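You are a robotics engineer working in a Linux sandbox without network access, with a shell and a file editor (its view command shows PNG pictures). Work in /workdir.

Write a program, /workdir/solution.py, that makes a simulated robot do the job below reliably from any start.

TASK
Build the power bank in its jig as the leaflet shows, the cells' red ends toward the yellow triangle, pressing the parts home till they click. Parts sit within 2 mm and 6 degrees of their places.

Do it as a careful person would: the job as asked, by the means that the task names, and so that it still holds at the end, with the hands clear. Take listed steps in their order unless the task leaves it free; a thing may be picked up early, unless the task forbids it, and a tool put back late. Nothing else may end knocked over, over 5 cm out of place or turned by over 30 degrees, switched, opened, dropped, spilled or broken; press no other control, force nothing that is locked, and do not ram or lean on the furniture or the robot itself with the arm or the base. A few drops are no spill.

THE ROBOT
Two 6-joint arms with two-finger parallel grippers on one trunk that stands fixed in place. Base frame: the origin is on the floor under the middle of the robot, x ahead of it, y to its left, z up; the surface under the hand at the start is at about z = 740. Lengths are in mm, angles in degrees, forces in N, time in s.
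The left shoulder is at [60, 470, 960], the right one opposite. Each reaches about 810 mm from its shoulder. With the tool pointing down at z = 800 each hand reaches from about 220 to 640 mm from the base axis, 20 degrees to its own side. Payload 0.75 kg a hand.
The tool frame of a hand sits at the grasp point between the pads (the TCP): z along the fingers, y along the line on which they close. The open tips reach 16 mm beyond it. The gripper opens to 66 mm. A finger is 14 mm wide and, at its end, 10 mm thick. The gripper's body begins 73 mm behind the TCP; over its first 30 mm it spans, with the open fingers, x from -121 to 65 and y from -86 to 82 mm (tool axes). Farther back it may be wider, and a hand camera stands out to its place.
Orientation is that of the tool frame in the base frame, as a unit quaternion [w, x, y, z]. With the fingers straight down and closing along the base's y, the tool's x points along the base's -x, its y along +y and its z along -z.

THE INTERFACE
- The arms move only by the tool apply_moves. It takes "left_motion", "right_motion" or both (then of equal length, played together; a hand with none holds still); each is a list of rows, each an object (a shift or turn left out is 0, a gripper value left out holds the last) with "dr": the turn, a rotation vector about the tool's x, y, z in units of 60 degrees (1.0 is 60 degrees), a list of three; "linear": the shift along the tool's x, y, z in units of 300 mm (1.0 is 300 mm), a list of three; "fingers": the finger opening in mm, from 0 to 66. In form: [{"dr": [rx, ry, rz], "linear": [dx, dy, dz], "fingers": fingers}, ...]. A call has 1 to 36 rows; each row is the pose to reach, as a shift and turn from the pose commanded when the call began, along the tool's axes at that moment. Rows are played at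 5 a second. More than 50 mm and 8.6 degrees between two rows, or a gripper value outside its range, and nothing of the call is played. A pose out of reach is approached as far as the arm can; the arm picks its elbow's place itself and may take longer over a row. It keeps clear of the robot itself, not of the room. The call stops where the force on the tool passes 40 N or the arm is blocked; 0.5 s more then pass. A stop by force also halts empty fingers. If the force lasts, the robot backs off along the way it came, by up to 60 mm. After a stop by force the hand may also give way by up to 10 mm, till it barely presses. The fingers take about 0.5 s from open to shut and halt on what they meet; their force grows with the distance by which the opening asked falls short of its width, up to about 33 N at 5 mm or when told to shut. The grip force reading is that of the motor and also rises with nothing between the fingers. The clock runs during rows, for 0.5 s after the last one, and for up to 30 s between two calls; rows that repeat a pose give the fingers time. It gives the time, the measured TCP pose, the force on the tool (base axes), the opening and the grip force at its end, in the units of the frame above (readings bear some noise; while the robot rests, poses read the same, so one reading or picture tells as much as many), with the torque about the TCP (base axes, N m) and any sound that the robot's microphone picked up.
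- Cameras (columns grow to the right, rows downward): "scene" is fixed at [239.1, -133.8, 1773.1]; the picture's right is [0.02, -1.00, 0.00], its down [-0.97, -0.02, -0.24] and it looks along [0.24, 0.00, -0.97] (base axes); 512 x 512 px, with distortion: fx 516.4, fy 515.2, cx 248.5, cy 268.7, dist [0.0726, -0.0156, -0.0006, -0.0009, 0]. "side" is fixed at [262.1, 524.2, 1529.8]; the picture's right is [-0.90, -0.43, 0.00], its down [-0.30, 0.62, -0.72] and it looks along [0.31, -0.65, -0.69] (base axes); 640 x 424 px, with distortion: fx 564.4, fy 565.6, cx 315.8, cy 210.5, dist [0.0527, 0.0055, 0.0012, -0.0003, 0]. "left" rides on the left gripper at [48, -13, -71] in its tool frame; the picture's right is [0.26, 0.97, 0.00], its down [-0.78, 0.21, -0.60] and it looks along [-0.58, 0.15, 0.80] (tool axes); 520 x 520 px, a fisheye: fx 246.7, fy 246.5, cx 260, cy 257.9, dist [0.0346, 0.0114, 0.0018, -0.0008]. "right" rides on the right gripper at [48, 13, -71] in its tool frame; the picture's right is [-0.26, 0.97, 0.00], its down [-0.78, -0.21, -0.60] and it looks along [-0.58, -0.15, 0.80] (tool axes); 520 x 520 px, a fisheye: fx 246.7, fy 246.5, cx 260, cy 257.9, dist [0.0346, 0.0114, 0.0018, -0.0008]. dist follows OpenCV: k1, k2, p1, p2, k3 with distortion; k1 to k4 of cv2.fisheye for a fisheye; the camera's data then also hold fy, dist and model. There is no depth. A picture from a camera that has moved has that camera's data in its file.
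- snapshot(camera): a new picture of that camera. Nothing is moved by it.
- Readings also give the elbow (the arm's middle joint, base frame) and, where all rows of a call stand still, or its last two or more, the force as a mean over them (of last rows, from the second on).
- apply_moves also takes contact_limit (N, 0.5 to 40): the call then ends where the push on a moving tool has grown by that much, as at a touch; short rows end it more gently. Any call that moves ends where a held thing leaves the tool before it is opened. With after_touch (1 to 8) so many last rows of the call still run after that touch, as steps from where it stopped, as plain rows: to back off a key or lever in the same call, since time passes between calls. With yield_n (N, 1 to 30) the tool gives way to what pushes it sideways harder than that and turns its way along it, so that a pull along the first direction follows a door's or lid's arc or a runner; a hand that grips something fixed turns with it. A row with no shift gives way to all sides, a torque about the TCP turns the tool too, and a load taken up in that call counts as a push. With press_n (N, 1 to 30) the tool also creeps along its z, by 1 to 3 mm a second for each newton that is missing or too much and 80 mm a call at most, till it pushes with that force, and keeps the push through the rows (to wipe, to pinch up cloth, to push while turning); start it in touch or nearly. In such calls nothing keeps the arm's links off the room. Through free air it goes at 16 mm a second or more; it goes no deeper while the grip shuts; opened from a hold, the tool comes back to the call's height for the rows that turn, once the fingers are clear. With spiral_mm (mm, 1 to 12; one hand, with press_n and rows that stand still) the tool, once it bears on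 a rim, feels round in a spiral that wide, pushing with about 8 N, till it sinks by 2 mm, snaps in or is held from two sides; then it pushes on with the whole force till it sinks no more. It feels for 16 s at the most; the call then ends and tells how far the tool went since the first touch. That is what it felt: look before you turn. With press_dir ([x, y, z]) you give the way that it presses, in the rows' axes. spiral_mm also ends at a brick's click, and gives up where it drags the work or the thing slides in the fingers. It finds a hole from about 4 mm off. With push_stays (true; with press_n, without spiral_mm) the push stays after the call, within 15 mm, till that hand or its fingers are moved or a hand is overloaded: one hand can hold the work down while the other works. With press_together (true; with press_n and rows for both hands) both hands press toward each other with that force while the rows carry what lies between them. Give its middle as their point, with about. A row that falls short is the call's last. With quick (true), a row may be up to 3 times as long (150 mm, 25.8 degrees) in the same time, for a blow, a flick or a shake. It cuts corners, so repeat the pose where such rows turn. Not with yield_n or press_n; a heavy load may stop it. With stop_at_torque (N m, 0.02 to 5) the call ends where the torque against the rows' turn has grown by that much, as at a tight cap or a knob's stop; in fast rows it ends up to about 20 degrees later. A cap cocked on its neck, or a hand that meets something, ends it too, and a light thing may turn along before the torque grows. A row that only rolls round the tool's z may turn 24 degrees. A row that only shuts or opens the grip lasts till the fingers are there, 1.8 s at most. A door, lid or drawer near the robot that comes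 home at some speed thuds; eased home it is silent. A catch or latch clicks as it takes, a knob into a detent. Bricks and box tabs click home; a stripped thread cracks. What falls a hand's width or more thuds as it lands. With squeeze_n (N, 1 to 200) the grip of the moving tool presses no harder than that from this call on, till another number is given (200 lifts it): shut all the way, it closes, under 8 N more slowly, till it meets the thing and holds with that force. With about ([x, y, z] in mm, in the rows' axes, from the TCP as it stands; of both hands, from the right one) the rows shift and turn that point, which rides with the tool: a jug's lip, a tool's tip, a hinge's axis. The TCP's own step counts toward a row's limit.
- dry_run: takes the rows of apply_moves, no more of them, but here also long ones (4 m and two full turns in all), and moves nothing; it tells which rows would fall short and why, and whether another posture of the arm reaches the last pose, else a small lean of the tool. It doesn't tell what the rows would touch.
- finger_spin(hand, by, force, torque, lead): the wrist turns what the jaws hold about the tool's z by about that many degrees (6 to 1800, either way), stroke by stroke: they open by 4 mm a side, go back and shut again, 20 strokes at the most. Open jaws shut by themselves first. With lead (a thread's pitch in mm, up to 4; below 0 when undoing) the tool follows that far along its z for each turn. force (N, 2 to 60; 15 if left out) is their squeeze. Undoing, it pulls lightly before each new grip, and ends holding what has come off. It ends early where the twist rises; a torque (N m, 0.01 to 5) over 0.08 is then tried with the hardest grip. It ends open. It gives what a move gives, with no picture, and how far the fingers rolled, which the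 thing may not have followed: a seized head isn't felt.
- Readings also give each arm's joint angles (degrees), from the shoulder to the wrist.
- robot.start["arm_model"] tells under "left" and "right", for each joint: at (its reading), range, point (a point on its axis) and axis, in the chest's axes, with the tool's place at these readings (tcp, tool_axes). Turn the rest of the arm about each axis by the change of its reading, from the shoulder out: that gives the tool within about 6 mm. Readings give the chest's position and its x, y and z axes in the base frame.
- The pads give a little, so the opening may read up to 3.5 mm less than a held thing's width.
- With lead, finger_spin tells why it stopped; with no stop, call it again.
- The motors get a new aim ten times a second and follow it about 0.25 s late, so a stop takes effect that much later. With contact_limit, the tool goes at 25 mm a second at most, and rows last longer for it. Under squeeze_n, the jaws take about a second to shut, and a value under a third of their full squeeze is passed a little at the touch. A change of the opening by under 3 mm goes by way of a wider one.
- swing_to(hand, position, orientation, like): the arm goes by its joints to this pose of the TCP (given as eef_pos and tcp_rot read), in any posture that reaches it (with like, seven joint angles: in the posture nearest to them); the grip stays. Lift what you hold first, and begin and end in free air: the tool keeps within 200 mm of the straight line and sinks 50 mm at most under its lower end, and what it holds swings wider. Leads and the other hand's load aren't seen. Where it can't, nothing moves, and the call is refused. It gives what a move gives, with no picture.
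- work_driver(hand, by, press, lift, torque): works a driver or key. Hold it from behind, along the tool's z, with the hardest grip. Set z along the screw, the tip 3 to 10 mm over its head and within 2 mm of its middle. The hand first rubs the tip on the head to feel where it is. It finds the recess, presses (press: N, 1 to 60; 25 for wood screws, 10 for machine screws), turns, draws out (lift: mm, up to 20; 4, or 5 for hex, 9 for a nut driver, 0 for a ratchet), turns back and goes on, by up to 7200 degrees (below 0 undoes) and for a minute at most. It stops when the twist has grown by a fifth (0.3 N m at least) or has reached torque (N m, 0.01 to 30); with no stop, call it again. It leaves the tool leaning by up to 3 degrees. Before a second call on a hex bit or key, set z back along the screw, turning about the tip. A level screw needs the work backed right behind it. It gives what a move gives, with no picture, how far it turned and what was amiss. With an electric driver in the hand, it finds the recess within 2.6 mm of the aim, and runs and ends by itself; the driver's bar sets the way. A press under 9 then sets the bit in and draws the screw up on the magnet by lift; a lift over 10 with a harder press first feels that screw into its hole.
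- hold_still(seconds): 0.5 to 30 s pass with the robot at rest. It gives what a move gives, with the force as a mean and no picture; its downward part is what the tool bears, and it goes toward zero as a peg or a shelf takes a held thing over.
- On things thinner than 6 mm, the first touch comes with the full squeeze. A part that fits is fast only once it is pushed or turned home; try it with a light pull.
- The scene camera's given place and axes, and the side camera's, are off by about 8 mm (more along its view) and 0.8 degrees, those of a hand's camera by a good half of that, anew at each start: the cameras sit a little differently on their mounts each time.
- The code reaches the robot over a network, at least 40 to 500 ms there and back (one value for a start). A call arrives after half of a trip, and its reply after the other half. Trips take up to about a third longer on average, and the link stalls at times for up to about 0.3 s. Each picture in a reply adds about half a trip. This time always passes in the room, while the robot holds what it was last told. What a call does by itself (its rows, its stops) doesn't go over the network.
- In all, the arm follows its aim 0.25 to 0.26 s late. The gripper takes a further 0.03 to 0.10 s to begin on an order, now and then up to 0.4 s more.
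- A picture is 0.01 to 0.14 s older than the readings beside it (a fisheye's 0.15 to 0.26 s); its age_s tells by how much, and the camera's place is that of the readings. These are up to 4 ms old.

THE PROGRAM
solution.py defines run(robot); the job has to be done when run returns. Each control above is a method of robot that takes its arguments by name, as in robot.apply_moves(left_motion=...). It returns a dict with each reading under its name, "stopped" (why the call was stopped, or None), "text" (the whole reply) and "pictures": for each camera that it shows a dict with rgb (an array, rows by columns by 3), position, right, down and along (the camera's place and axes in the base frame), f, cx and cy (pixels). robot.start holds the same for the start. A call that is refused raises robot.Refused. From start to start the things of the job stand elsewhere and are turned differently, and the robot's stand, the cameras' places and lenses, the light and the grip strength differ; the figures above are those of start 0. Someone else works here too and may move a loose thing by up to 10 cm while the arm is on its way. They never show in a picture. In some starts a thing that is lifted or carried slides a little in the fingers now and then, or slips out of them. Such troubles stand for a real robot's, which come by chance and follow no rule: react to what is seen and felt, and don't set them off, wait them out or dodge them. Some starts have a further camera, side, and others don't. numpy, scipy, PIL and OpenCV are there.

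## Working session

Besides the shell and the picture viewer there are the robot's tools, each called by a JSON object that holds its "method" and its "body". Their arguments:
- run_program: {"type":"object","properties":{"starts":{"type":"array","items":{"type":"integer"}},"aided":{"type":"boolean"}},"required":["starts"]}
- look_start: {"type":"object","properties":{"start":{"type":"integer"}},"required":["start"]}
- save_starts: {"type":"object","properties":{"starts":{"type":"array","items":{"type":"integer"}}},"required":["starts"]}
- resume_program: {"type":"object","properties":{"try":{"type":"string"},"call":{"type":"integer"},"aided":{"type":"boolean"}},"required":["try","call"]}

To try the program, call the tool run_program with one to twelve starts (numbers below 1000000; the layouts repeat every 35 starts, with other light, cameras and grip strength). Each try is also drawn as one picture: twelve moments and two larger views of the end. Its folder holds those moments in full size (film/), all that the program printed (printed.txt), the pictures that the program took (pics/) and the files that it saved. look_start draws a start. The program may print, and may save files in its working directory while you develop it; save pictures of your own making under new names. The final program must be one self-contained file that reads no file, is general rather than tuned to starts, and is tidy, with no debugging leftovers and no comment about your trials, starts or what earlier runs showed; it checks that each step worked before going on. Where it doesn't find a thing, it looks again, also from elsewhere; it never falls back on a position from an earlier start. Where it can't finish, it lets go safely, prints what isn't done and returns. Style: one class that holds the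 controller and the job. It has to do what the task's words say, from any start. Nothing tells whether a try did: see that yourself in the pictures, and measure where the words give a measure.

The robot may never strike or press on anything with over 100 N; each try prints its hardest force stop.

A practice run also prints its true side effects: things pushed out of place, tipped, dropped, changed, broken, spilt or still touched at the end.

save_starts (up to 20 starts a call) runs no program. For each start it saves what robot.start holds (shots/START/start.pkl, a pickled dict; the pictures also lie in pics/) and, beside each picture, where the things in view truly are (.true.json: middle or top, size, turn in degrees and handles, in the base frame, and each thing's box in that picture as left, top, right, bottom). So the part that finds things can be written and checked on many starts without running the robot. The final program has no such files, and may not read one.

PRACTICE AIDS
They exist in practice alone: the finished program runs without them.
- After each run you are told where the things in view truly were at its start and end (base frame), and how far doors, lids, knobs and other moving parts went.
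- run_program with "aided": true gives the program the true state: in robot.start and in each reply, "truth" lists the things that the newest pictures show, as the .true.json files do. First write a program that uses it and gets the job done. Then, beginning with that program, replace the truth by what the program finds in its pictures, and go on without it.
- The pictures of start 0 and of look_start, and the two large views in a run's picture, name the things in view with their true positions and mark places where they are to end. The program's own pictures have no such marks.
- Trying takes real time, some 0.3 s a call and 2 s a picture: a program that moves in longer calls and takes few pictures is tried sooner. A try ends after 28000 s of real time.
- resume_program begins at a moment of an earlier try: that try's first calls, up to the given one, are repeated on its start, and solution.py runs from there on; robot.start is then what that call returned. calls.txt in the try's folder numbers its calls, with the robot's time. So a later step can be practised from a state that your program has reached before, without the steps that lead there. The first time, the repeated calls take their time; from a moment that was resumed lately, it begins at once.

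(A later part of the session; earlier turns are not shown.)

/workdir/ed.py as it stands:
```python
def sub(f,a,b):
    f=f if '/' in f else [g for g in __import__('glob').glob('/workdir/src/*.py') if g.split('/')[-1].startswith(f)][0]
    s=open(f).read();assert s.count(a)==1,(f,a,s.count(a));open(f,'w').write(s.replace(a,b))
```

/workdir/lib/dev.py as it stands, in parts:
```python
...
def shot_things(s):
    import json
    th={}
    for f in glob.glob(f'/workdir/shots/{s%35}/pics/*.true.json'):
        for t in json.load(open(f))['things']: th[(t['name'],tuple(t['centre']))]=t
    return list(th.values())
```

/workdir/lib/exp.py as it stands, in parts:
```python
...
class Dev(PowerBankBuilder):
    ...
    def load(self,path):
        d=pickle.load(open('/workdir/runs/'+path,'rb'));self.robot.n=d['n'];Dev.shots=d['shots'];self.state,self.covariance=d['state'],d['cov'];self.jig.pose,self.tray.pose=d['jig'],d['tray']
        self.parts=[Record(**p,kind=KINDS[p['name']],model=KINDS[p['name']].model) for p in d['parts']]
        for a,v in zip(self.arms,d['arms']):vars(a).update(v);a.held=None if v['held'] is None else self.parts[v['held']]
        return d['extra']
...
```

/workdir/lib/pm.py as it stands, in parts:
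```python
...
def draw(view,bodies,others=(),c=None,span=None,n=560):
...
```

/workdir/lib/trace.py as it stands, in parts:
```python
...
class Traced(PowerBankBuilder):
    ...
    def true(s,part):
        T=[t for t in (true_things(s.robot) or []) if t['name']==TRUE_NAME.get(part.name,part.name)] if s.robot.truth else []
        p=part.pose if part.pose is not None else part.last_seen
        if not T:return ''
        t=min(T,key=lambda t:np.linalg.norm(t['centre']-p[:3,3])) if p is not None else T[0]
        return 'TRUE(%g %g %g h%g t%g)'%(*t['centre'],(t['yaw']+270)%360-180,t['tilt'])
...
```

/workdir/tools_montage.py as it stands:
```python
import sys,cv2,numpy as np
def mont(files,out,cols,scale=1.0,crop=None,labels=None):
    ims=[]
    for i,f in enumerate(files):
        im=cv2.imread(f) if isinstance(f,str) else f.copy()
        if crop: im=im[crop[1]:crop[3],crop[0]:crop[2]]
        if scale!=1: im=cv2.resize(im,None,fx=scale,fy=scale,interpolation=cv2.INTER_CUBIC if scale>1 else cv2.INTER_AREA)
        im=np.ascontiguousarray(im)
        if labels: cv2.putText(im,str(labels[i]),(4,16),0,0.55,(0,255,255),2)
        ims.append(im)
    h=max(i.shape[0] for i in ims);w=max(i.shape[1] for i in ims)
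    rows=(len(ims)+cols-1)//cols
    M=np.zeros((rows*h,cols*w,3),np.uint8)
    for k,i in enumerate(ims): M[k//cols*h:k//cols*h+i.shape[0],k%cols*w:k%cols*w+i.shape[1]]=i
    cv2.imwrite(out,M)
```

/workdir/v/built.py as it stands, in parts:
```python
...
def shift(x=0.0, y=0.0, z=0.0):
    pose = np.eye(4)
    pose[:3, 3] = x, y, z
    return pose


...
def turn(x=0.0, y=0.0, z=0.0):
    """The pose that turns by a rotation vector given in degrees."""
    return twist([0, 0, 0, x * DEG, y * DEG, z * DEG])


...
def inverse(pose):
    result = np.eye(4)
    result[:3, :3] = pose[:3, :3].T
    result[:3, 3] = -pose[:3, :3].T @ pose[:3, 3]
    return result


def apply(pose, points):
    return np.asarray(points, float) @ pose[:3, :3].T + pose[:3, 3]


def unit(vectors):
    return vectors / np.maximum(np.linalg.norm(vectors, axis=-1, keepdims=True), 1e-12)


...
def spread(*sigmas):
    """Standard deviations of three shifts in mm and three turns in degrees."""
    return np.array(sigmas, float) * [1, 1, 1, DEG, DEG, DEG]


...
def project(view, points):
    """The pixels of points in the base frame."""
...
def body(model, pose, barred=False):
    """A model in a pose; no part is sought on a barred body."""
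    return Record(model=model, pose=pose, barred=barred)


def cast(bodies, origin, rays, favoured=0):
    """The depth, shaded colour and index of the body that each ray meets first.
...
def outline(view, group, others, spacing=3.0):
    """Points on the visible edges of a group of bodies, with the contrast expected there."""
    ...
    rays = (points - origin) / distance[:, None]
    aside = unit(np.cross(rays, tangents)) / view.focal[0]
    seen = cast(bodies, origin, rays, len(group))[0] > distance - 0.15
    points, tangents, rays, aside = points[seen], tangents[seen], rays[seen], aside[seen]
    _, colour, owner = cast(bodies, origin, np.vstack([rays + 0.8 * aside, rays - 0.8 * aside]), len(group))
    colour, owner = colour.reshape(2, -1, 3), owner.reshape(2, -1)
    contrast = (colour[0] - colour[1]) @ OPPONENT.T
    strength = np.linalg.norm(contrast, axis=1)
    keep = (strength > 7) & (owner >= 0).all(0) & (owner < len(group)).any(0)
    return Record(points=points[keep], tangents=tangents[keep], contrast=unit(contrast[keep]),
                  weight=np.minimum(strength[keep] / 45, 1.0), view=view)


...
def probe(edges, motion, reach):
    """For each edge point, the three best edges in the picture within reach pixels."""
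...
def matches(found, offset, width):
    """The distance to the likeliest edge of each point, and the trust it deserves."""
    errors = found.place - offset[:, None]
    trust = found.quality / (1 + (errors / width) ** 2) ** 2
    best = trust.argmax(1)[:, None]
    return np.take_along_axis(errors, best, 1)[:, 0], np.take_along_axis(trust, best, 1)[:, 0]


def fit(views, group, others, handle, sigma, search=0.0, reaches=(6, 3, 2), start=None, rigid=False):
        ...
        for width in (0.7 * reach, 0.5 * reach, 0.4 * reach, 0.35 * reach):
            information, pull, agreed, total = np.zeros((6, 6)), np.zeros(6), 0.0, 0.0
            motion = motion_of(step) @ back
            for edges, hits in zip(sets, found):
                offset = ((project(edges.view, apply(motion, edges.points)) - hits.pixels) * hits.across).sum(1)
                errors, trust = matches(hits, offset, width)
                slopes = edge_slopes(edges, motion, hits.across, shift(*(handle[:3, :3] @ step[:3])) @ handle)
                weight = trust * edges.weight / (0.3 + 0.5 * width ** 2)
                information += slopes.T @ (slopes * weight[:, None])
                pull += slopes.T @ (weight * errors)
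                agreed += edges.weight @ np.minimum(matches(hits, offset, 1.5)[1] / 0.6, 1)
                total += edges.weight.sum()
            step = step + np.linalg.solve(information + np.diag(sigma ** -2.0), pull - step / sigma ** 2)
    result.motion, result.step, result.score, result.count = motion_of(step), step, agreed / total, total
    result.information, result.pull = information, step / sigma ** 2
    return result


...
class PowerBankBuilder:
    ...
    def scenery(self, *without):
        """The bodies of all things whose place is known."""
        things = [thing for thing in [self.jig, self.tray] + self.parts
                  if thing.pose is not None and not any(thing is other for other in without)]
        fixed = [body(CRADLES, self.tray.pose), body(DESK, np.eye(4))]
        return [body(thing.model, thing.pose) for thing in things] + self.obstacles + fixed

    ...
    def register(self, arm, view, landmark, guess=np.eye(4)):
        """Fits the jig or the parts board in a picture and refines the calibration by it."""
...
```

```bash
cd /workdir; for s in 3 9; do echo == $s; n=$(grep -n 'STEP.*port' runs/029_start$s/log.txt | head -1 | cut -d: -f2 | awk '{print $1}'); ./lg 029 $s $n $((n+75)) | grep -v settle | cut -c1-170 | head -42; done
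```

```text
== 3
 234 669 DONE torch panel TRUE(450 100 771 h0)
 234 669 STEP 9 port panel cpu 119 mem 221
 234 669 plan port panel right w6 g0.0 take 1.8 lean 16 gap 22 leave 3.0 lean 16 rise 0.0 (array([248., 42., 749.]), -120, 'up1.0') 0.6s
 240 689 refit port panel 0.57 137 [4.6 -1.66 -0.02 0.01 0.02 0.74] (628.3 -207.4 749.1 h156.0) TRUE(621 -206 749 h155) #44
 240 689 locate port panel at [628. -207.] 0.86 m78 (623.1 -205.5 748.9 h155.2) TRUE(621 -206 749 h155) #45 2.4s
 240 689 RECOVER the port panel is not where it was
 249 712 locate port panel at [623. -206.] 0.74 m104 (623.5 -205.7 749.6 h155.3) TRUE(621 -206 749 h155) #46 4.1s
 249 712 plan port panel right w6 g0.0 take 1.8 lean 16 gap 22 leave 3.0 lean 16 rise 0.0 (array([248., 42., 749.]), -120, 'up1.0') 0.8s
 254 733 refit port panel 0.63 112 [-0.3 0.23 -0.28 0.02 0.07 1.14] (623.2 -205.4 749.4 h156.5) TRUE(621 -206 749 h155) #47
 254 733 locate port panel at [623. -205.] 0.67 m51 (628.2 -207.5 749.2 h155.6) TRUE(621 -206 749 h155) #48 3.3s
 256 739 refit port panel 0.50 268 [0.17 -0.17 -0.29 0.04 0.08 -1.04] (623.4 -205.6 749.1 h155.4) TRUE(621 -206 749 h155) #49
 256 739 locate port panel at [623. -206.] 0.55 m71 (621.3 -207.5 741.8 h-23.8 up0.00) TRUE(621 -206 749 h155) #50 4.0s
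 260 751 held 0.67 57 gap 5.3 [-0.04 0.06 0.1 0.08 0.38 0.18] (620.0 -206.6 765.0 h155.1) TRUE(617 -207 766 h155 t1) #51
 263 758 held 0.59 62 gap 5.3 [-0. -0. 0.01 0.09 0.22 0.06] (249.6 42.4 763.6 h-120.2) TRUE(246 43 765 h-120) #52
 265 764 release (248.1 43.9 750.0 h-119.8) seat (282.8 99.1 770.7 h0.1) gap 5.3 [-3. -6.9 4.5]
 269 770 refit port panel 0.43 126 [-0.09 -0.19 -0.17 -0.01 0.01 0.13] (247.9 43.6 749.1 h-119.9) TRUE(245 44 749 h-120) #53
 269 770 locate port panel at [248. 44.] 0.84 m35 (247.8 43.2 748.4 h60.3) TRUE(245 44 749 h-120) #54 3.0s
 269 770 plan port panel left w6 g0.0 take 0.0 lean 0 gap 22 leave 0.0 lean 0 rise 0.0 SEAT 0.1s
 275 793 refit port panel 0.57 109 [-0.12 -0.59 -0.53 -0.05 0.03 0.45] (247.7 43.1 748.6 h-119.4) TRUE(245 44 749 h-120) #55
 275 793 locate port panel at [248. 43.] 0.84 m75 (247.2 42.7 748.1 h-119.7) TRUE(245 44 749 h-120) #56 3.4s
 277 799 refit port panel 0.61 264 [-0.16 -0.2 -0.33 -0.13 0.07 1.24] (247.6 42.9 748.3 h-118.2) TRUE(245 44 749 h-120) #57
 277 799 locate port panel at [248. 43.] 0.84 m83 (246.8 42.9 747.2 h-119.9) TRUE(245 44 749 h-120) #58 4.0s
 282 815 held 0.51 78 gap 5.3 [0.27 0. 0.03 0.11 0.28 -0.14] (248.4 44.8 769.7 h-117.9) TRUE(246 45 771 h-118) #59
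 285 823 held 0.55 78 gap 5.3 [-0.11 0.06 -0.02 -0.01 0.26 -0.05] (284.3 98.1 797.3 h0.2) TRUE(282 99 799 h0) #60
 287 825 held 0.49 77 gap 5.3 [-0.05 -0. 0.01 -0.01 0.22 -0.05] (282.4 99.0 788.8 h0.3) TRUE(279 100 790 h0 t1) #61
 293 842 held 0.48 77 gap 5.3 [0.24 -0.02 0.12 -0.05 0.69 0.14] (282.5 101.0 786.6 h-0.1) TRUE(280 103 789 h0 t5) #62
 298 854 held 0.44 80 gap 5.3 [0.11 -0. 0.04 -0.01 0.45 -0.04] (282.6 99.3 785.9 h-0.1) TRUE(280 101 788 h0 t5) #63
 305 873 held 0.47 79 gap 5.3 [0.14 0.03 0.06 -0.05 0.53 0.02] (282.2 100.3 786.1 h-0.3) TRUE(279 102 789 h0 t6) #64
== 9
 291 846 DONE torch panel TRUE(450 200 771 h0)
 291 846 STEP 9 port panel cpu 124 mem 217
 291 846 plan port panel right w6 g0.0 take 4.0 lean 24 gap 22 leave 4.0 lean 24 rise 0.0 (array([320., -42., 754.]), 0, 'up1.0') 0.6s
 296 863 refit port panel 0.45 93 [-0.09 0.44 -0.04 0.01 0.03 0.31] (596.1 -105.9 748.2 h159.9) TRUE(597 -106 749 h160) #49
 296 863 locate port panel at [596. -106.] 0.62 m19 (596.2 -105.9 748.9 h-20.0) TRUE(597 -106 749 h160) #50 2.9s
 298 868 refit port panel 0.40 239 [-0.19 -0.24 0.25 0. 0.02 -0.03] (595.9 -106.2 748.4 h159.9) TRUE(597 -106 749 h160) #51
 298 868 locate port panel at [596. -106.] 0.74 m61 (595.5 -105.4 750.4 h-20.4 up0.99) TRUE(597 -106 749 h160) #52 3.1s
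 298 868 RECOVER the port panel is not where it was
 306 891 locate port panel at [595. -105.] 0.64 m67 (596.4 -106.5 748.4 h159.5) TRUE(597 -106 749 h160) #53 4.0s
 306 891 plan port panel right w6 g0.0 take 4.0 lean 24 gap 22 leave 4.0 lean 24 rise 0.0 (array([320., -42., 754.]), 0, 'up1.0') 0.9s
 310 910 refit port panel 0.39 100 [-0.45 0.36 -0.05 0.01 0.02 0.68] (596.0 -106.2 748.4 h160.2) TRUE(597 -106 749 h160) #54
 310 910 locate port panel at [596. -106.] 0.61 m18 (596.1 -106.2 749.0 h-19.8) TRUE(597 -106 749 h160) #55 2.8s
 312 915 refit port panel 0.38 239 [-0.02 -0.05 0.12 -0. 0.01 -0.29] (596.0 -106.2 748.5 h159.9) TRUE(597 -106 749 h160) #56
 312 915 locate port panel at [596. -106.] 0.73 m58 (595.4 -105.6 749.7 h-20.3 up0.99) TRUE(597 -106 749 h160) #57 2.9s
 312 915 RECOVER the port panel is not where it was
 318 933 overview scene
 324 951 locate port panel at [595. -106.] 0.63 m65 (596.6 -106.6 748.3 h159.6) TRUE(597 -106 749 h160) #58 3.3s
 332 980 locate charge board at [480. 92.] 0.62 m163 (480.3 92.1 755.4 h-0.3) TRUE(480 93 755 h0) #59 1.9s
 332 980 plan port panel right w6 g0.0 take 4.0 lean 24 gap 22 leave 4.0 lean 24 rise 0.0 (array([320., -42., 754.]), 0, 'up1.0') 0.9s
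 338 1004 refit port panel 0.42 93 [-0.55 0.45 -0.05 0.01 0.02 0.52] (596.0 -106.0 748.2 h160.1) TRUE(597 -106 749 h160) #60
 338 1004 locate port panel at [596. -106.] 0.62 m18 (596.1 -106.0 748.9 h-19.8) TRUE(597 -106 749 h160) #61 2.6s
 340 1009 refit port panel 0.39 233 [0.02 -0.02 0.26 -0.01 -0. -0.28] (596.0 -106.0 748.5 h159.9) TRUE(597 -106 749 h160) #62
 340 1009 locate port panel at [596. -106.] 0.75 m59 (595.5 -105.3 750.0 h-20.4 up0.99) TRUE(597 -106 749 h160) #63 2.4s
 340 1009 RECOVER the port panel is not where it was
 348 1031 locate port panel at [596. -105.] 0.62 m63 (596.4 -106.5 748.6 h159.5) TRUE(597 -106 749 h160) #64 3.8s
 348 1031 plan port panel right w6 g0.0 take 4.0 lean 24 gap 22 leave 4.0 lean 24 rise 0.0 (array([320., -42., 754.]), 0, 'up1.0') 0.8s
 352 1050 refit port panel 0.40 97 [-0.56 0.47 -0.22 0.01 0.03 0.51] (595.8 -106.0 748.3 h160.1) TRUE(597 -106 749 h160) #65
 352 1050 locate port panel at [596. -106.] 0.60 m17 (595.9 -106.1 748.9 h-20.0) TRUE(597 -106 749 h160) #66 2.3s
 354 1054 refit port panel 0.36 241 [0.12 -0.15 0.02 -0.01 0. -0.23] (595.9 -106.2 748.4 h159.8) TRUE(597 -106 749 h160) #67
 354 1054 locate port panel at [596. -106.] 0.72 m57 (595.4 -105.6 749.5 h-20.4 up0.99) TRUE(597 -106 749 h160) #68 2.8s
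 354 1054 RECOVER the port panel is not where it was
 360 1071 overview scene
 366 1089 locate port panel at [595. -106.] 0.65 m69 (596.5 -106.3 748.6 h159.8) TRUE(597 -106 749 h160) #69 3.7s
```

```bash
cd /workdir; cat fm.py; ./py fm.py b 2 029:9:51,52,53 029:3:44,49,50
```

```text
# fm.py out cols run:start:n,n,n ...   montage of fit pictures (last view only unless n ends with +)
import sys,glob,cv2
from tools_montage import mont
ims=[];L=[]
for a in sys.argv[3:]:
    r,s,ns=a.split(':')
    for n in ns.split(','):
        im=cv2.imread(glob.glob('/workdir/runs/%s_start%s/f%03d_*'%(r,s,int(n.strip('+'))))[0])
        for k in range(0 if n.endswith('+') else im.shape[1]-300,im.shape[1],300):ims.append(im[:,k:k+300]);L.append(s+'#'+n)
mont(ims,'/workdir/v/%s.png'%sys.argv[1],int(sys.argv[2]),labels=L)
```

View /workdir/v/b.png

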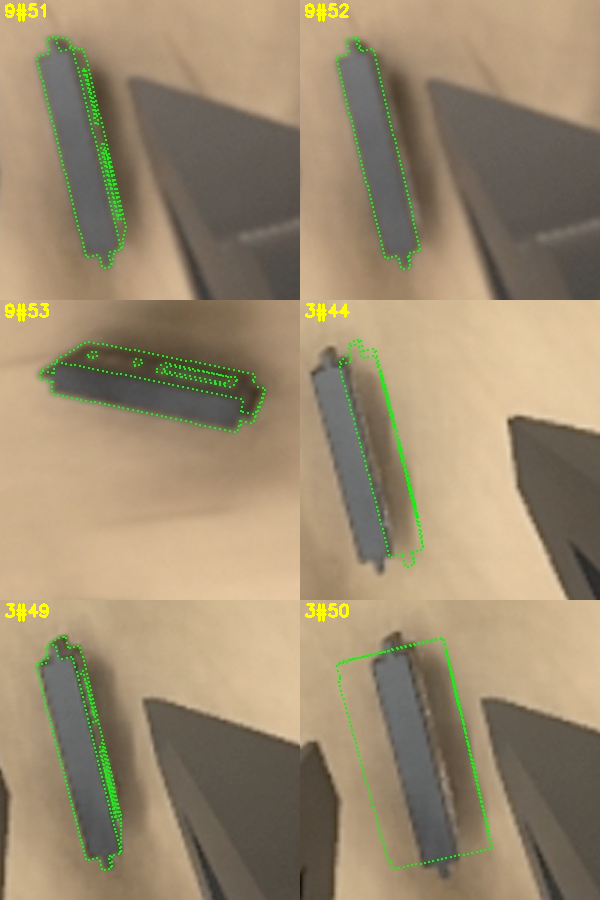

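```bash
cd /workdir; cp -r src src_old3
./py - <<'EOF'
from ed import sub
sub('d_','''    """The depth, shaded colour and index of the body that each ray meets first.
''','''    """The depth, shaded colour and index of the body that each ray meets first, and how squarely it does.
''')
sub('d_','''    owner = np.full(len(rays), -1)
    for index''','''    owner, square = np.full(len(rays), -1), np.ones(len(rays))
    for index''')
sub('d_','''            depth[chosen], owner[chosen] = enter[hit], index
''','''            depth[chosen], owner[chosen], square[chosen] = enter[hit], index, -slope[face, hit]
''')
sub('d_','''    return depth, colour, owner
''','''    return depth, colour, owner, square
''')
sub('d_','''    _, colour, owner = cast(bodies, origin, np.vstack([rays + 0.8 * aside, rays - 0.8 * aside]), len(group))
''','''    rays = np.vstack([rays + 0.8 * aside, rays - 0.8 * aside])
    _, colour, owner, square = cast(bodies, origin, rays, len(group))
    glancing = (square < 0.5) & (owner < len(group))
    gloss = GLOSS * (1 - square[glancing, None]) ** POWER
    mirrored = cast(others, origin, rays[glancing])[1]
    colour[glancing] = np.sqrt((1 - gloss) * colour[glancing] ** 2 + gloss * mirrored ** 2)
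''')
sub('d_','''def camera_pose(picture):''','''GLOSS, POWER = 1.0, 5


def camera_pose(picture):''')
sub('g_','''    _, colours, owners = cast(''','''    _, colours, owners, _ = cast(''')
sub('g_','''    depth, colours, _ = cast(''','''    depth, colours, *_ = cast(''')
EOF
cat > ev5.py <<'EOF'
# scores of the true pose in approach views, for several gloss settings
from lib.rp import *
import lib.dev as D,re
names=sys.argv[1].split(',');res={}
SET=[(0,5),(1,5),(1,3),(.7,5)]
for s in (1,2,4,5,17,21,23,25,31):
    seen={}
    for l in open('runs/025_start%d/log.txt'%s):
        m=re.match(r'\s*(\d+)\s+\d+\s+(refit) ([a-z ]+) ([\d.]+) .*\(([-\d.]+) ([-\d.]+) ([-\d.]+) h([-\d.]+) up([-\d.]+)\) TRUE\((\S+) (\S+) (\S+) h(\S+) t(\S+)\)',l)
        if not m or m[3] not in names or float(m[14])>1 or float(m[12])>765:continue
        seen[m[3]]=seen.get(m[3],0)+1
        if seen[m[3]]>5:continue
        b,arm,v=ck('025',s,int(m[1]))
        for lm in(b.jig,b.tray):b.register(arm,v,lm)
        p0=np.array([float(m[i]) for i in(5,6,7)])
        part=min([p for p in b.parts if p.name==m[3] and p.pose is not None],key=lambda p:np.linalg.norm(p.pose[:3,3]-p0),default=None)
        if part is None:continue
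        pose=shift(p0[0],p0[1],float(m[12]))@turn(z=float(m[8]));row=[]
        for D.GLOSS,D.POWER in SET:
            f=fit([v],[body(part.model,pose)],b.scenery(part),shift(*pose[:3,3]),spread(1.5,1.5,2,.2,.2,2),0,(5,3,2))
            row+=[f.score,f.step[2]]
        res.setdefault(m[3],[]).append(row)
for k,r in res.items():
    r=np.array(r);print(k,len(r));print('  score mean',r[:,::2].mean(0),'p15',np.percentile(r[:,::2],15,0),' dz mean',r[:,1::2].mean(0),'sd',r[:,1::2].std(0))
EOF
time timeout 560 ./py ev5.py "torch panel,port panel,button,window,indicator,charge board"
```

```text
charge board 16
  score mean [0.58 0.58 0.57 0.58] p15 [0.42 0.42 0.42 0.42]  dz mean [0.23 0.25 0.25 0.24] sd [0.65 0.65 0.65 0.65]
indicator 28
  score mean [0.87 0.87 0.87 0.87] p15 [0.83 0.83 0.83 0.83]  dz mean [-0.93 -0.94 -0.94 -0.94] sd [0.69 0.69 0.69 0.69]
button 25
  score mean [0.95 0.91 0.88 0.93] p15 [0.93 0.88 0.85 0.9 ]  dz mean [-1.1  -1.04 -0.99 -1.03] sd [0.44 0.41 0.42 0.44]
torch panel 32
  score mean [0.61 0.66 0.69 0.63] p15 [0.48 0.55 0.57 0.51]  dz mean [0.03 0.07 0.09 0.06] sd [0.85 0.88 0.86 0.88]
port panel 24
  score mean [0.74 0.76 0.74 0.76] p15 [0.55 0.69 0.68 0.69]  dz mean [-1.11 -0.79 -0.78 -0.94] sd [0.71 0.64 0.66 0.64]
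window 19
  score mean [0.88 0.89 0.88 0.89] p15 [0.81 0.83 0.82 0.83]  dz mean [-0.9  -0.85 -0.81 -0.87] sd [1.03 1.03 1.03 1.03]
real	0m45.011s
user	0m43.454s
sys	0m1.590s
```

```bash
cd /workdir; cat > ev6.py <<'EOF'
from lib.rp import *
import lib.dev as D,re
from tools_montage import mont
names=sys.argv[1].split(',');out=[];D.POWER=4
def qdraw(v,group,others,n=300):
    e=outline(v,group,others,2);px=project(v,e.points);x0,y0=np.maximum(px.min(0)-12,0).astype(int);s=int(np.ptp(px,axis=0).max()+24)
    im=draw(v,group,others,n=n,dots=False,gamma=.9);e0=outline(v,group,others,1.5);p0=project(v,e0.points);x0,y0=np.maximum(p0.min(0)-12,0).astype(int);s=int(np.ptp(p0,axis=0).max()+24)
    q=np.minimum(matches(probe(e,np.eye(4),2),np.zeros(len(px)),1.5)[1]/.6,1)
    for p,w,g in zip(px,e.weight,q):
        u,t=np.round((p-[x0,y0])*n/s).astype(int);r=1+int(w>.6)
        im[max(t,0):t+r,max(u,0):u+r]=(0,255,0) if g>.5 else (0,0,255)
    return im
for s in (1,2,4,5,17,21,23,25,31):
    seen={}
    for l in open('runs/025_start%d/log.txt'%s):
        m=re.match(r'\s*(\d+)\s+\d+\s+(refit) ([a-z ]+) ([\d.]+) .*\(([-\d.]+) ([-\d.]+) ([-\d.]+) h([-\d.]+) up([-\d.]+)\) TRUE\((\S+) (\S+) (\S+) h(\S+) t(\S+)\)',l)
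        if not m or m[3] not in names or float(m[14])>1 or float(m[12])>765:continue
        seen[m[3]]=seen.get(m[3],0)+1
        if seen[m[3]]>5:continue
        b,arm,v=ck('025',s,int(m[1]))
        for lm in(b.jig,b.tray):b.register(arm,v,lm)
        p0=np.array([float(m[i]) for i in(5,6,7)])
        part=min([p for p in b.parts if p.name==m[3] and p.pose is not None],key=lambda p:np.linalg.norm(p.pose[:3,3]-p0),default=None)
        if part is None:continue
        pose=shift(p0[0],p0[1],float(m[12]))@turn(z=float(m[8]))
        f=fit([v],[body(part.model,pose)],b.scenery(part),shift(*pose[:3,3]),spread(1.5,1.5,2,.2,.2,2),0,(5,3,2))
        out.append((f.score,qdraw(v,[body(part.model,f.motion@pose)],b.scenery(part)),'%d:%s %.2f'%(s,m[1],f.score)))
out.sort(key=lambda o:o[0]);out=out[:16:2]
mont([o[1] for o in out],'v/b.png',4,labels=[o[2] for o in out])
EOF
timeout 500 ./py ev6.py "torch panel"
```

```text
(no output)
```

View /workdir/v/b.png

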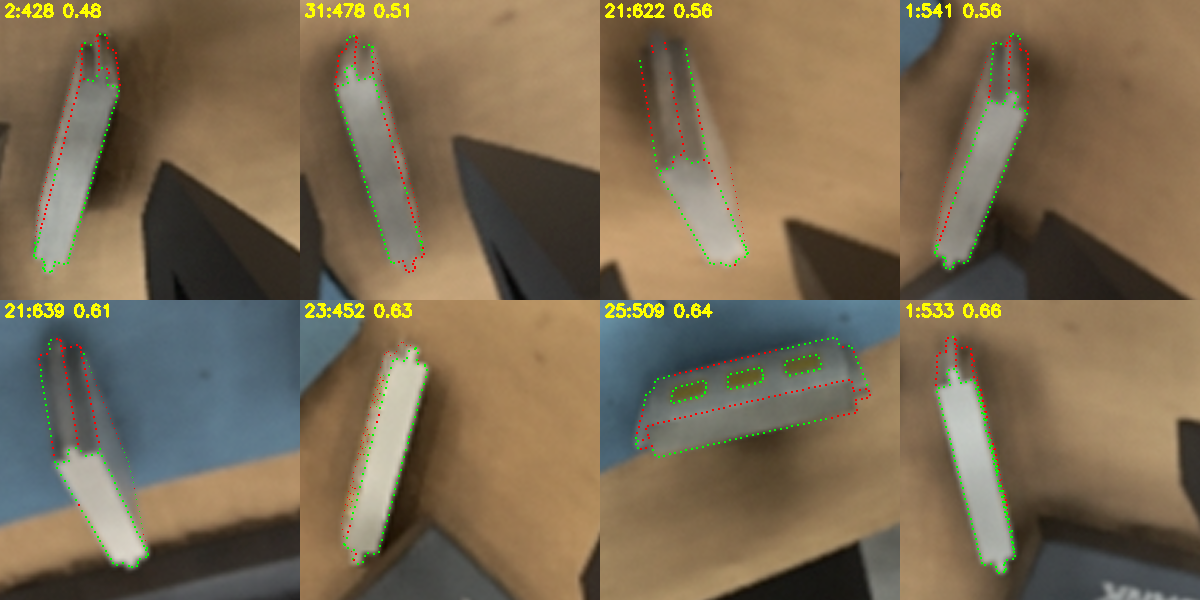

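```bash
cd /workdir; ./py - <<'EOF'
from ed import sub
sub('d_','GLOSS, POWER = 1.0, 5\n','GLOSS, POWER, SWELL = 1.0, 4, 0.3\n')
sub('d_','''    keep = (strength > 7) & (owner >= 0).all(0) & (owner < len(group)).any(0)
    return Record(points=points[keep], tangents=tangents[keep], contrast=unit(contrast[keep]),
                  weight=np.minimum(strength[keep] / 45, 1.0), view=view)''','''    inside = owner < len(group)
    keep = (strength > 7) & (owner >= 0).all(0) & inside.any(0)
    return Record(points=points[keep], tangents=tangents[keep], contrast=unit(contrast[keep]), view=view,
                  weight=np.minimum(strength[keep] / 45, 1.0), outward=np.diff(inside[:, keep].astype(int), axis=0)[0])''')
sub('d_','''                information += slopes.T @ (slopes * weight[:, None])
                pull += slopes.T @ (weight * errors)
''','''                swelling = weight * edges.outward / np.sqrt(weight @ edges.outward ** 2 + SWELL ** -2)
                information += slopes.T @ (slopes * weight[:, None]) - np.outer(swelling @ slopes, swelling @ slopes)
                pull += slopes.T @ (weight * errors) - swelling @ slopes * (swelling @ errors)
''')
s=open('ev5.py').read()
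s=s.replace('SET=[(0,5),(1,5),(1,3),(.7,5)]','SET=[.001,.15,.3,.6]').replace('for D.GLOSS,D.POWER in SET','for D.SWELL in SET')
open('ev5.py','w').write(s)
EOF
time timeout 560 ./py ev5.py "torch panel,port panel,button,window,indicator,charge board,cell"
```

```text
cell 41
  score mean [0.8  0.79 0.79 0.79] p15 [0.67 0.67 0.66 0.66]  dz mean [0.39 0.39 0.39 0.39] sd [0.67 0.71 0.75 0.77]
charge board 16
  score mean [0.58 0.57 0.57 0.57] p15 [0.42 0.41 0.41 0.41]  dz mean [0.23 0.3  0.36 0.38] sd [0.69 0.6  0.52 0.5 ]
indicator 28
  score mean [0.87 0.87 0.86 0.86] p15 [0.83 0.81 0.81 0.8 ]  dz mean [-0.94 -1.42 -1.8  -2.07] sd [0.69 0.71 0.72 0.73]
button 25
  score mean [0.9  0.9  0.89 0.89] p15 [0.87 0.87 0.86 0.84]  dz mean [-1.02 -0.89 -0.67 -0.43] sd [0.42 0.35 0.35 0.36]
torch panel 32
  score mean [0.67 0.67 0.67 0.66] p15 [0.56 0.56 0.56 0.55]  dz mean [0.08 0.14 0.18 0.2 ] sd [0.87 0.73 0.64 0.6 ]
port panel 24
  score mean [0.75 0.75 0.75 0.75] p15 [0.69 0.69 0.69 0.69]  dz mean [-0.76 -0.58 -0.37 -0.24] sd [0.65 0.69 0.75 0.8 ]
window 19
  score mean [0.89 0.89 0.88 0.87] p15 [0.83 0.83 0.82 0.8 ]  dz mean [-0.83 -0.66 -0.44 -0.23] sd [1.03 0.86 0.68 0.61]
real	0m59.492s
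user	0m58.598s
sys	0m1.064s
```

```bash
cd /workdir; ./py - <<'EOF'
from ed import sub
sub('d_','''    inside = owner < len(group)
    keep = (strength > 7) & (owner >= 0).all(0) & inside.any(0)
    return Record(points=points[keep], tangents=tangents[keep], contrast=unit(contrast[keep]), view=view,
                  weight=np.minimum(strength[keep] / 45, 1.0), outward=np.diff(inside[:, keep].astype(int), axis=0)[0])''','''    keep = (strength > 7) & (owner >= 0).all(0) & (owner < len(group)).any(0)
    return Record(points=points[keep], tangents=tangents[keep], contrast=unit(contrast[keep]),
                  weight=np.minimum(strength[keep] / 45, 1.0), view=view)''')
sub('d_','''weight * edges.outward / np.sqrt(weight @ edges.outward ** 2 + SWELL ** -2)''','''weight * edges.contrast[:, 0] / np.sqrt(weight @ edges.contrast[:, 0] ** 2 + SWELL ** -2)''')
EOF
time timeout 560 ./py ev5.py "torch panel,port panel,button,window,indicator,charge board,cell"
```

```text
cell 41
  score mean [0.8  0.79 0.79 0.79] p15 [0.67 0.67 0.67 0.67]  dz mean [0.38 0.38 0.39 0.4 ] sd [0.67 0.69 0.72 0.75]
charge board 16
  score mean [0.58 0.57 0.57 0.57] p15 [0.42 0.41 0.41 0.41]  dz mean [0.25 0.2  0.18 0.17] sd [0.66 0.61 0.59 0.59]
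indicator 28
  score mean [0.87 0.87 0.87 0.87] p15 [0.83 0.83 0.83 0.83]  dz mean [-0.93 -0.87 -0.85 -0.84] sd [0.69 0.69 0.69 0.69]
button 25
  score mean [0.9  0.9  0.9  0.89] p15 [0.87 0.87 0.87 0.85]  dz mean [-1.02 -0.98 -0.79 -0.6 ] sd [0.42 0.34 0.35 0.36]
torch panel 32
  score mean [0.67 0.67 0.67 0.67] p15 [0.56 0.56 0.56 0.56]  dz mean [0.09 0.1  0.1  0.09] sd [0.87 0.78 0.71 0.68]
port panel 24
  score mean [0.75 0.75 0.75 0.75] p15 [0.69 0.69 0.69 0.69]  dz mean [-0.76 -0.59 -0.46 -0.37] sd [0.65 0.66 0.69 0.74]
window 19
  score mean [0.89 0.89 0.88 0.88] p15 [0.83 0.83 0.82 0.81]  dz mean [-0.83 -0.75 -0.6  -0.42] sd [1.03 0.92 0.74 0.59]
real	0m56.303s
user	0m55.595s
sys	0m0.888s
```

```bash
cd /workdir; ./py - <<'EOF'
from ed import sub
sub('d_','GLOSS, POWER, SWELL = 1.0, 4, 0.3\n\n\n','')
sub('d_','GLOSS * (1 - square[glancing, None]) ** POWER','(1 - square[glancing, None]) ** 4')
sub('d_','SWELL ** -2','BLOOM ** -2')
sub('d_','''[0.5, 0.5, -1.0]], np.float32)
''','''[0.5, 0.5, -1.0]], np.float32)
BLOOM = 0.5  # pixels by which bright areas may seem to swell
''')
sub('d_','''    """Points on the visible edges of a group of bodies, with the contrast expected there."""''','''    """Points on the visible edges of a group of bodies, with the contrast expected there.

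    A face seen at a glancing angle mirrors what lies behind it.
    """''')
EOF
./py - <<'EOF'
from lib.exp import *
for s in range(35):
    T=shot_things(s);tray=[t for t in T if t['name']=='parts board'][0]
    P=shift(*tray['centre'][:2])@turn(z=tray['yaw']+90)
    for t in T:
        if t['name'] in('torch panel','port panel','power button') and t.get('tilt',0)>2:
            print(s,t['name'],t['centre'],'yaw',t['yaw']+90,'tilt',t.get('tilt'),'size',t.get('size'),'in tray',apply(inverse(P),t['centre']).round(0),'trayyaw',tray['yaw']+90)
print([t for t in shot_things(2) if 'torch' in t['name']])
EOF
for s in 2 4; do grep -E 'torch' runs/025_start$s/log.txt | head -3 | cut -c1-170; done
```

```text
  97   303   locate torch panel at [ 336. -320.] 0.86 m160 (341.0 -324.5 742.5 h-166.9 up-0.00) TRUE(342 -322 743 h100 t90) #9 1.8s
 377  1015 STEP 8 torch panel cpu 158 mem 224
 377  1015  plan torch panel right w38.7 g3.0 take 1.8 lean 16 gap 54.7 leave 3.3 lean 16 rise 0.0 (array([288., 118., 743.]), 90, 'up0.0') 3.7s
  91   286   locate torch panel at [ 639. -257.] 0.80 m186 (643.5 -261.5 745.5 h0.9 up0.09) TRUE(642 -257 746 h130 t96) #9 2.1sTraceback (most recent call last):
  File "<stdin>", line 3, in <module>
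IndexError: list index out of range
```

```bash
cd /workdir; ./py - <<'EOF'
from lib.exp import *
print(sorted({t['name'] for t in shot_things(2)}))
for s in range(35):
    T=shot_things(s)
    for t in T:
        if t['name'] in('torch panel','port panel','power button') and (t.get('tilt') or 0)>2:
            print(s,t['name'],t['centre'],'yaw',t['yaw']+90,'tilt',t.get('tilt'),'size',t.get('size'))
from tools_montage import mont
import json
ims=[];L=[]
for s,n in((2,'torch panel'),(4,'torch panel'),(24,'torch panel'),(25,'port panel'),(25,'power button')):
    f=f'/workdir/shots/{s}/pics/000_scene'
    t=[t for t in json.load(open(f+'.true.json'))['things'] if t['name']==n]
    if not t:continue
    b=t[0]['box'];im=cv2.imread(f+'.png');cx,cy=(b[0]+b[2])//2,(b[1]+b[3])//2
    ims.append(cv2.resize(cv2.getRectSubPix(im,(60,60),(float(cx),float(cy))),(300,300),interpolation=cv2.INTER_CUBIC));L.append('%d %s'%(s,n))
mont(ims,'v/b.png',5,labels=L)
EOF
```

```text
['charge board', 'charge indicator', 'indicator window', 'lithium cell', 'lower shell', 'phone board', 'port panel', 'power bank jig', 'pressure plate', 'purple phone', 'replacement screen', 'torch panel', 'upper shell']
2 port panel [546.0, -244.0, 752.0] yaw 265.0 tilt 8 size [39.0, 6.0, 19.0]
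2 torch panel [342.0, -322.0, 743.0] yaw 100.0 tilt 90 size [39.0, 6.0, 19.0]
4 torch panel [642.0, -257.0, 746.0] yaw 130.0 tilt 96 size [39.0, 6.0, 19.0]
12 port panel [474.0, -161.0, 753.0] yaw -11.0 tilt 12 size [39.0, 6.0, 19.0]
14 port panel [549.0, -140.0, 752.0] yaw 71.0 tilt 11 size [39.0, 6.0, 19.0]
14 torch panel [287.0, -167.0, 752.0] yaw 154.0 tilt 10 size [39.0, 6.0, 19.0]
17 torch panel [451.0, -369.0, 752.0] yaw 197.0 tilt 9 size [39.0, 6.0, 19.0]
18 port panel [432.0, -322.0, 752.0] yaw 189.0 tilt 8 size [39.0, 6.0, 19.0]
22 torch panel [547.0, 72.0, 752.0] yaw 90.0 tilt 8 size [39.0, 6.0, 19.0]
24 torch panel [547.0, -147.0, 744.0] yaw 210.0 tilt 90 size [39.0, 6.0, 19.0]
25 power button [539.0, -141.0, 744.0] yaw -8.0 tilt 90 size [9.0, 9.0, 15.0]
25 port panel [360.0, -167.0, 746.0] yaw 39.0 tilt 96 size [39.0, 6.0, 19.0]
26 port panel [537.0, 2.0, 753.0] yaw 103.0 tilt 12 size [39.0, 6.0, 19.0]
32 port panel [543.0, 24.0, 752.0] yaw 247.0 tilt 9 size [39.0, 6.0, 19.0]
```

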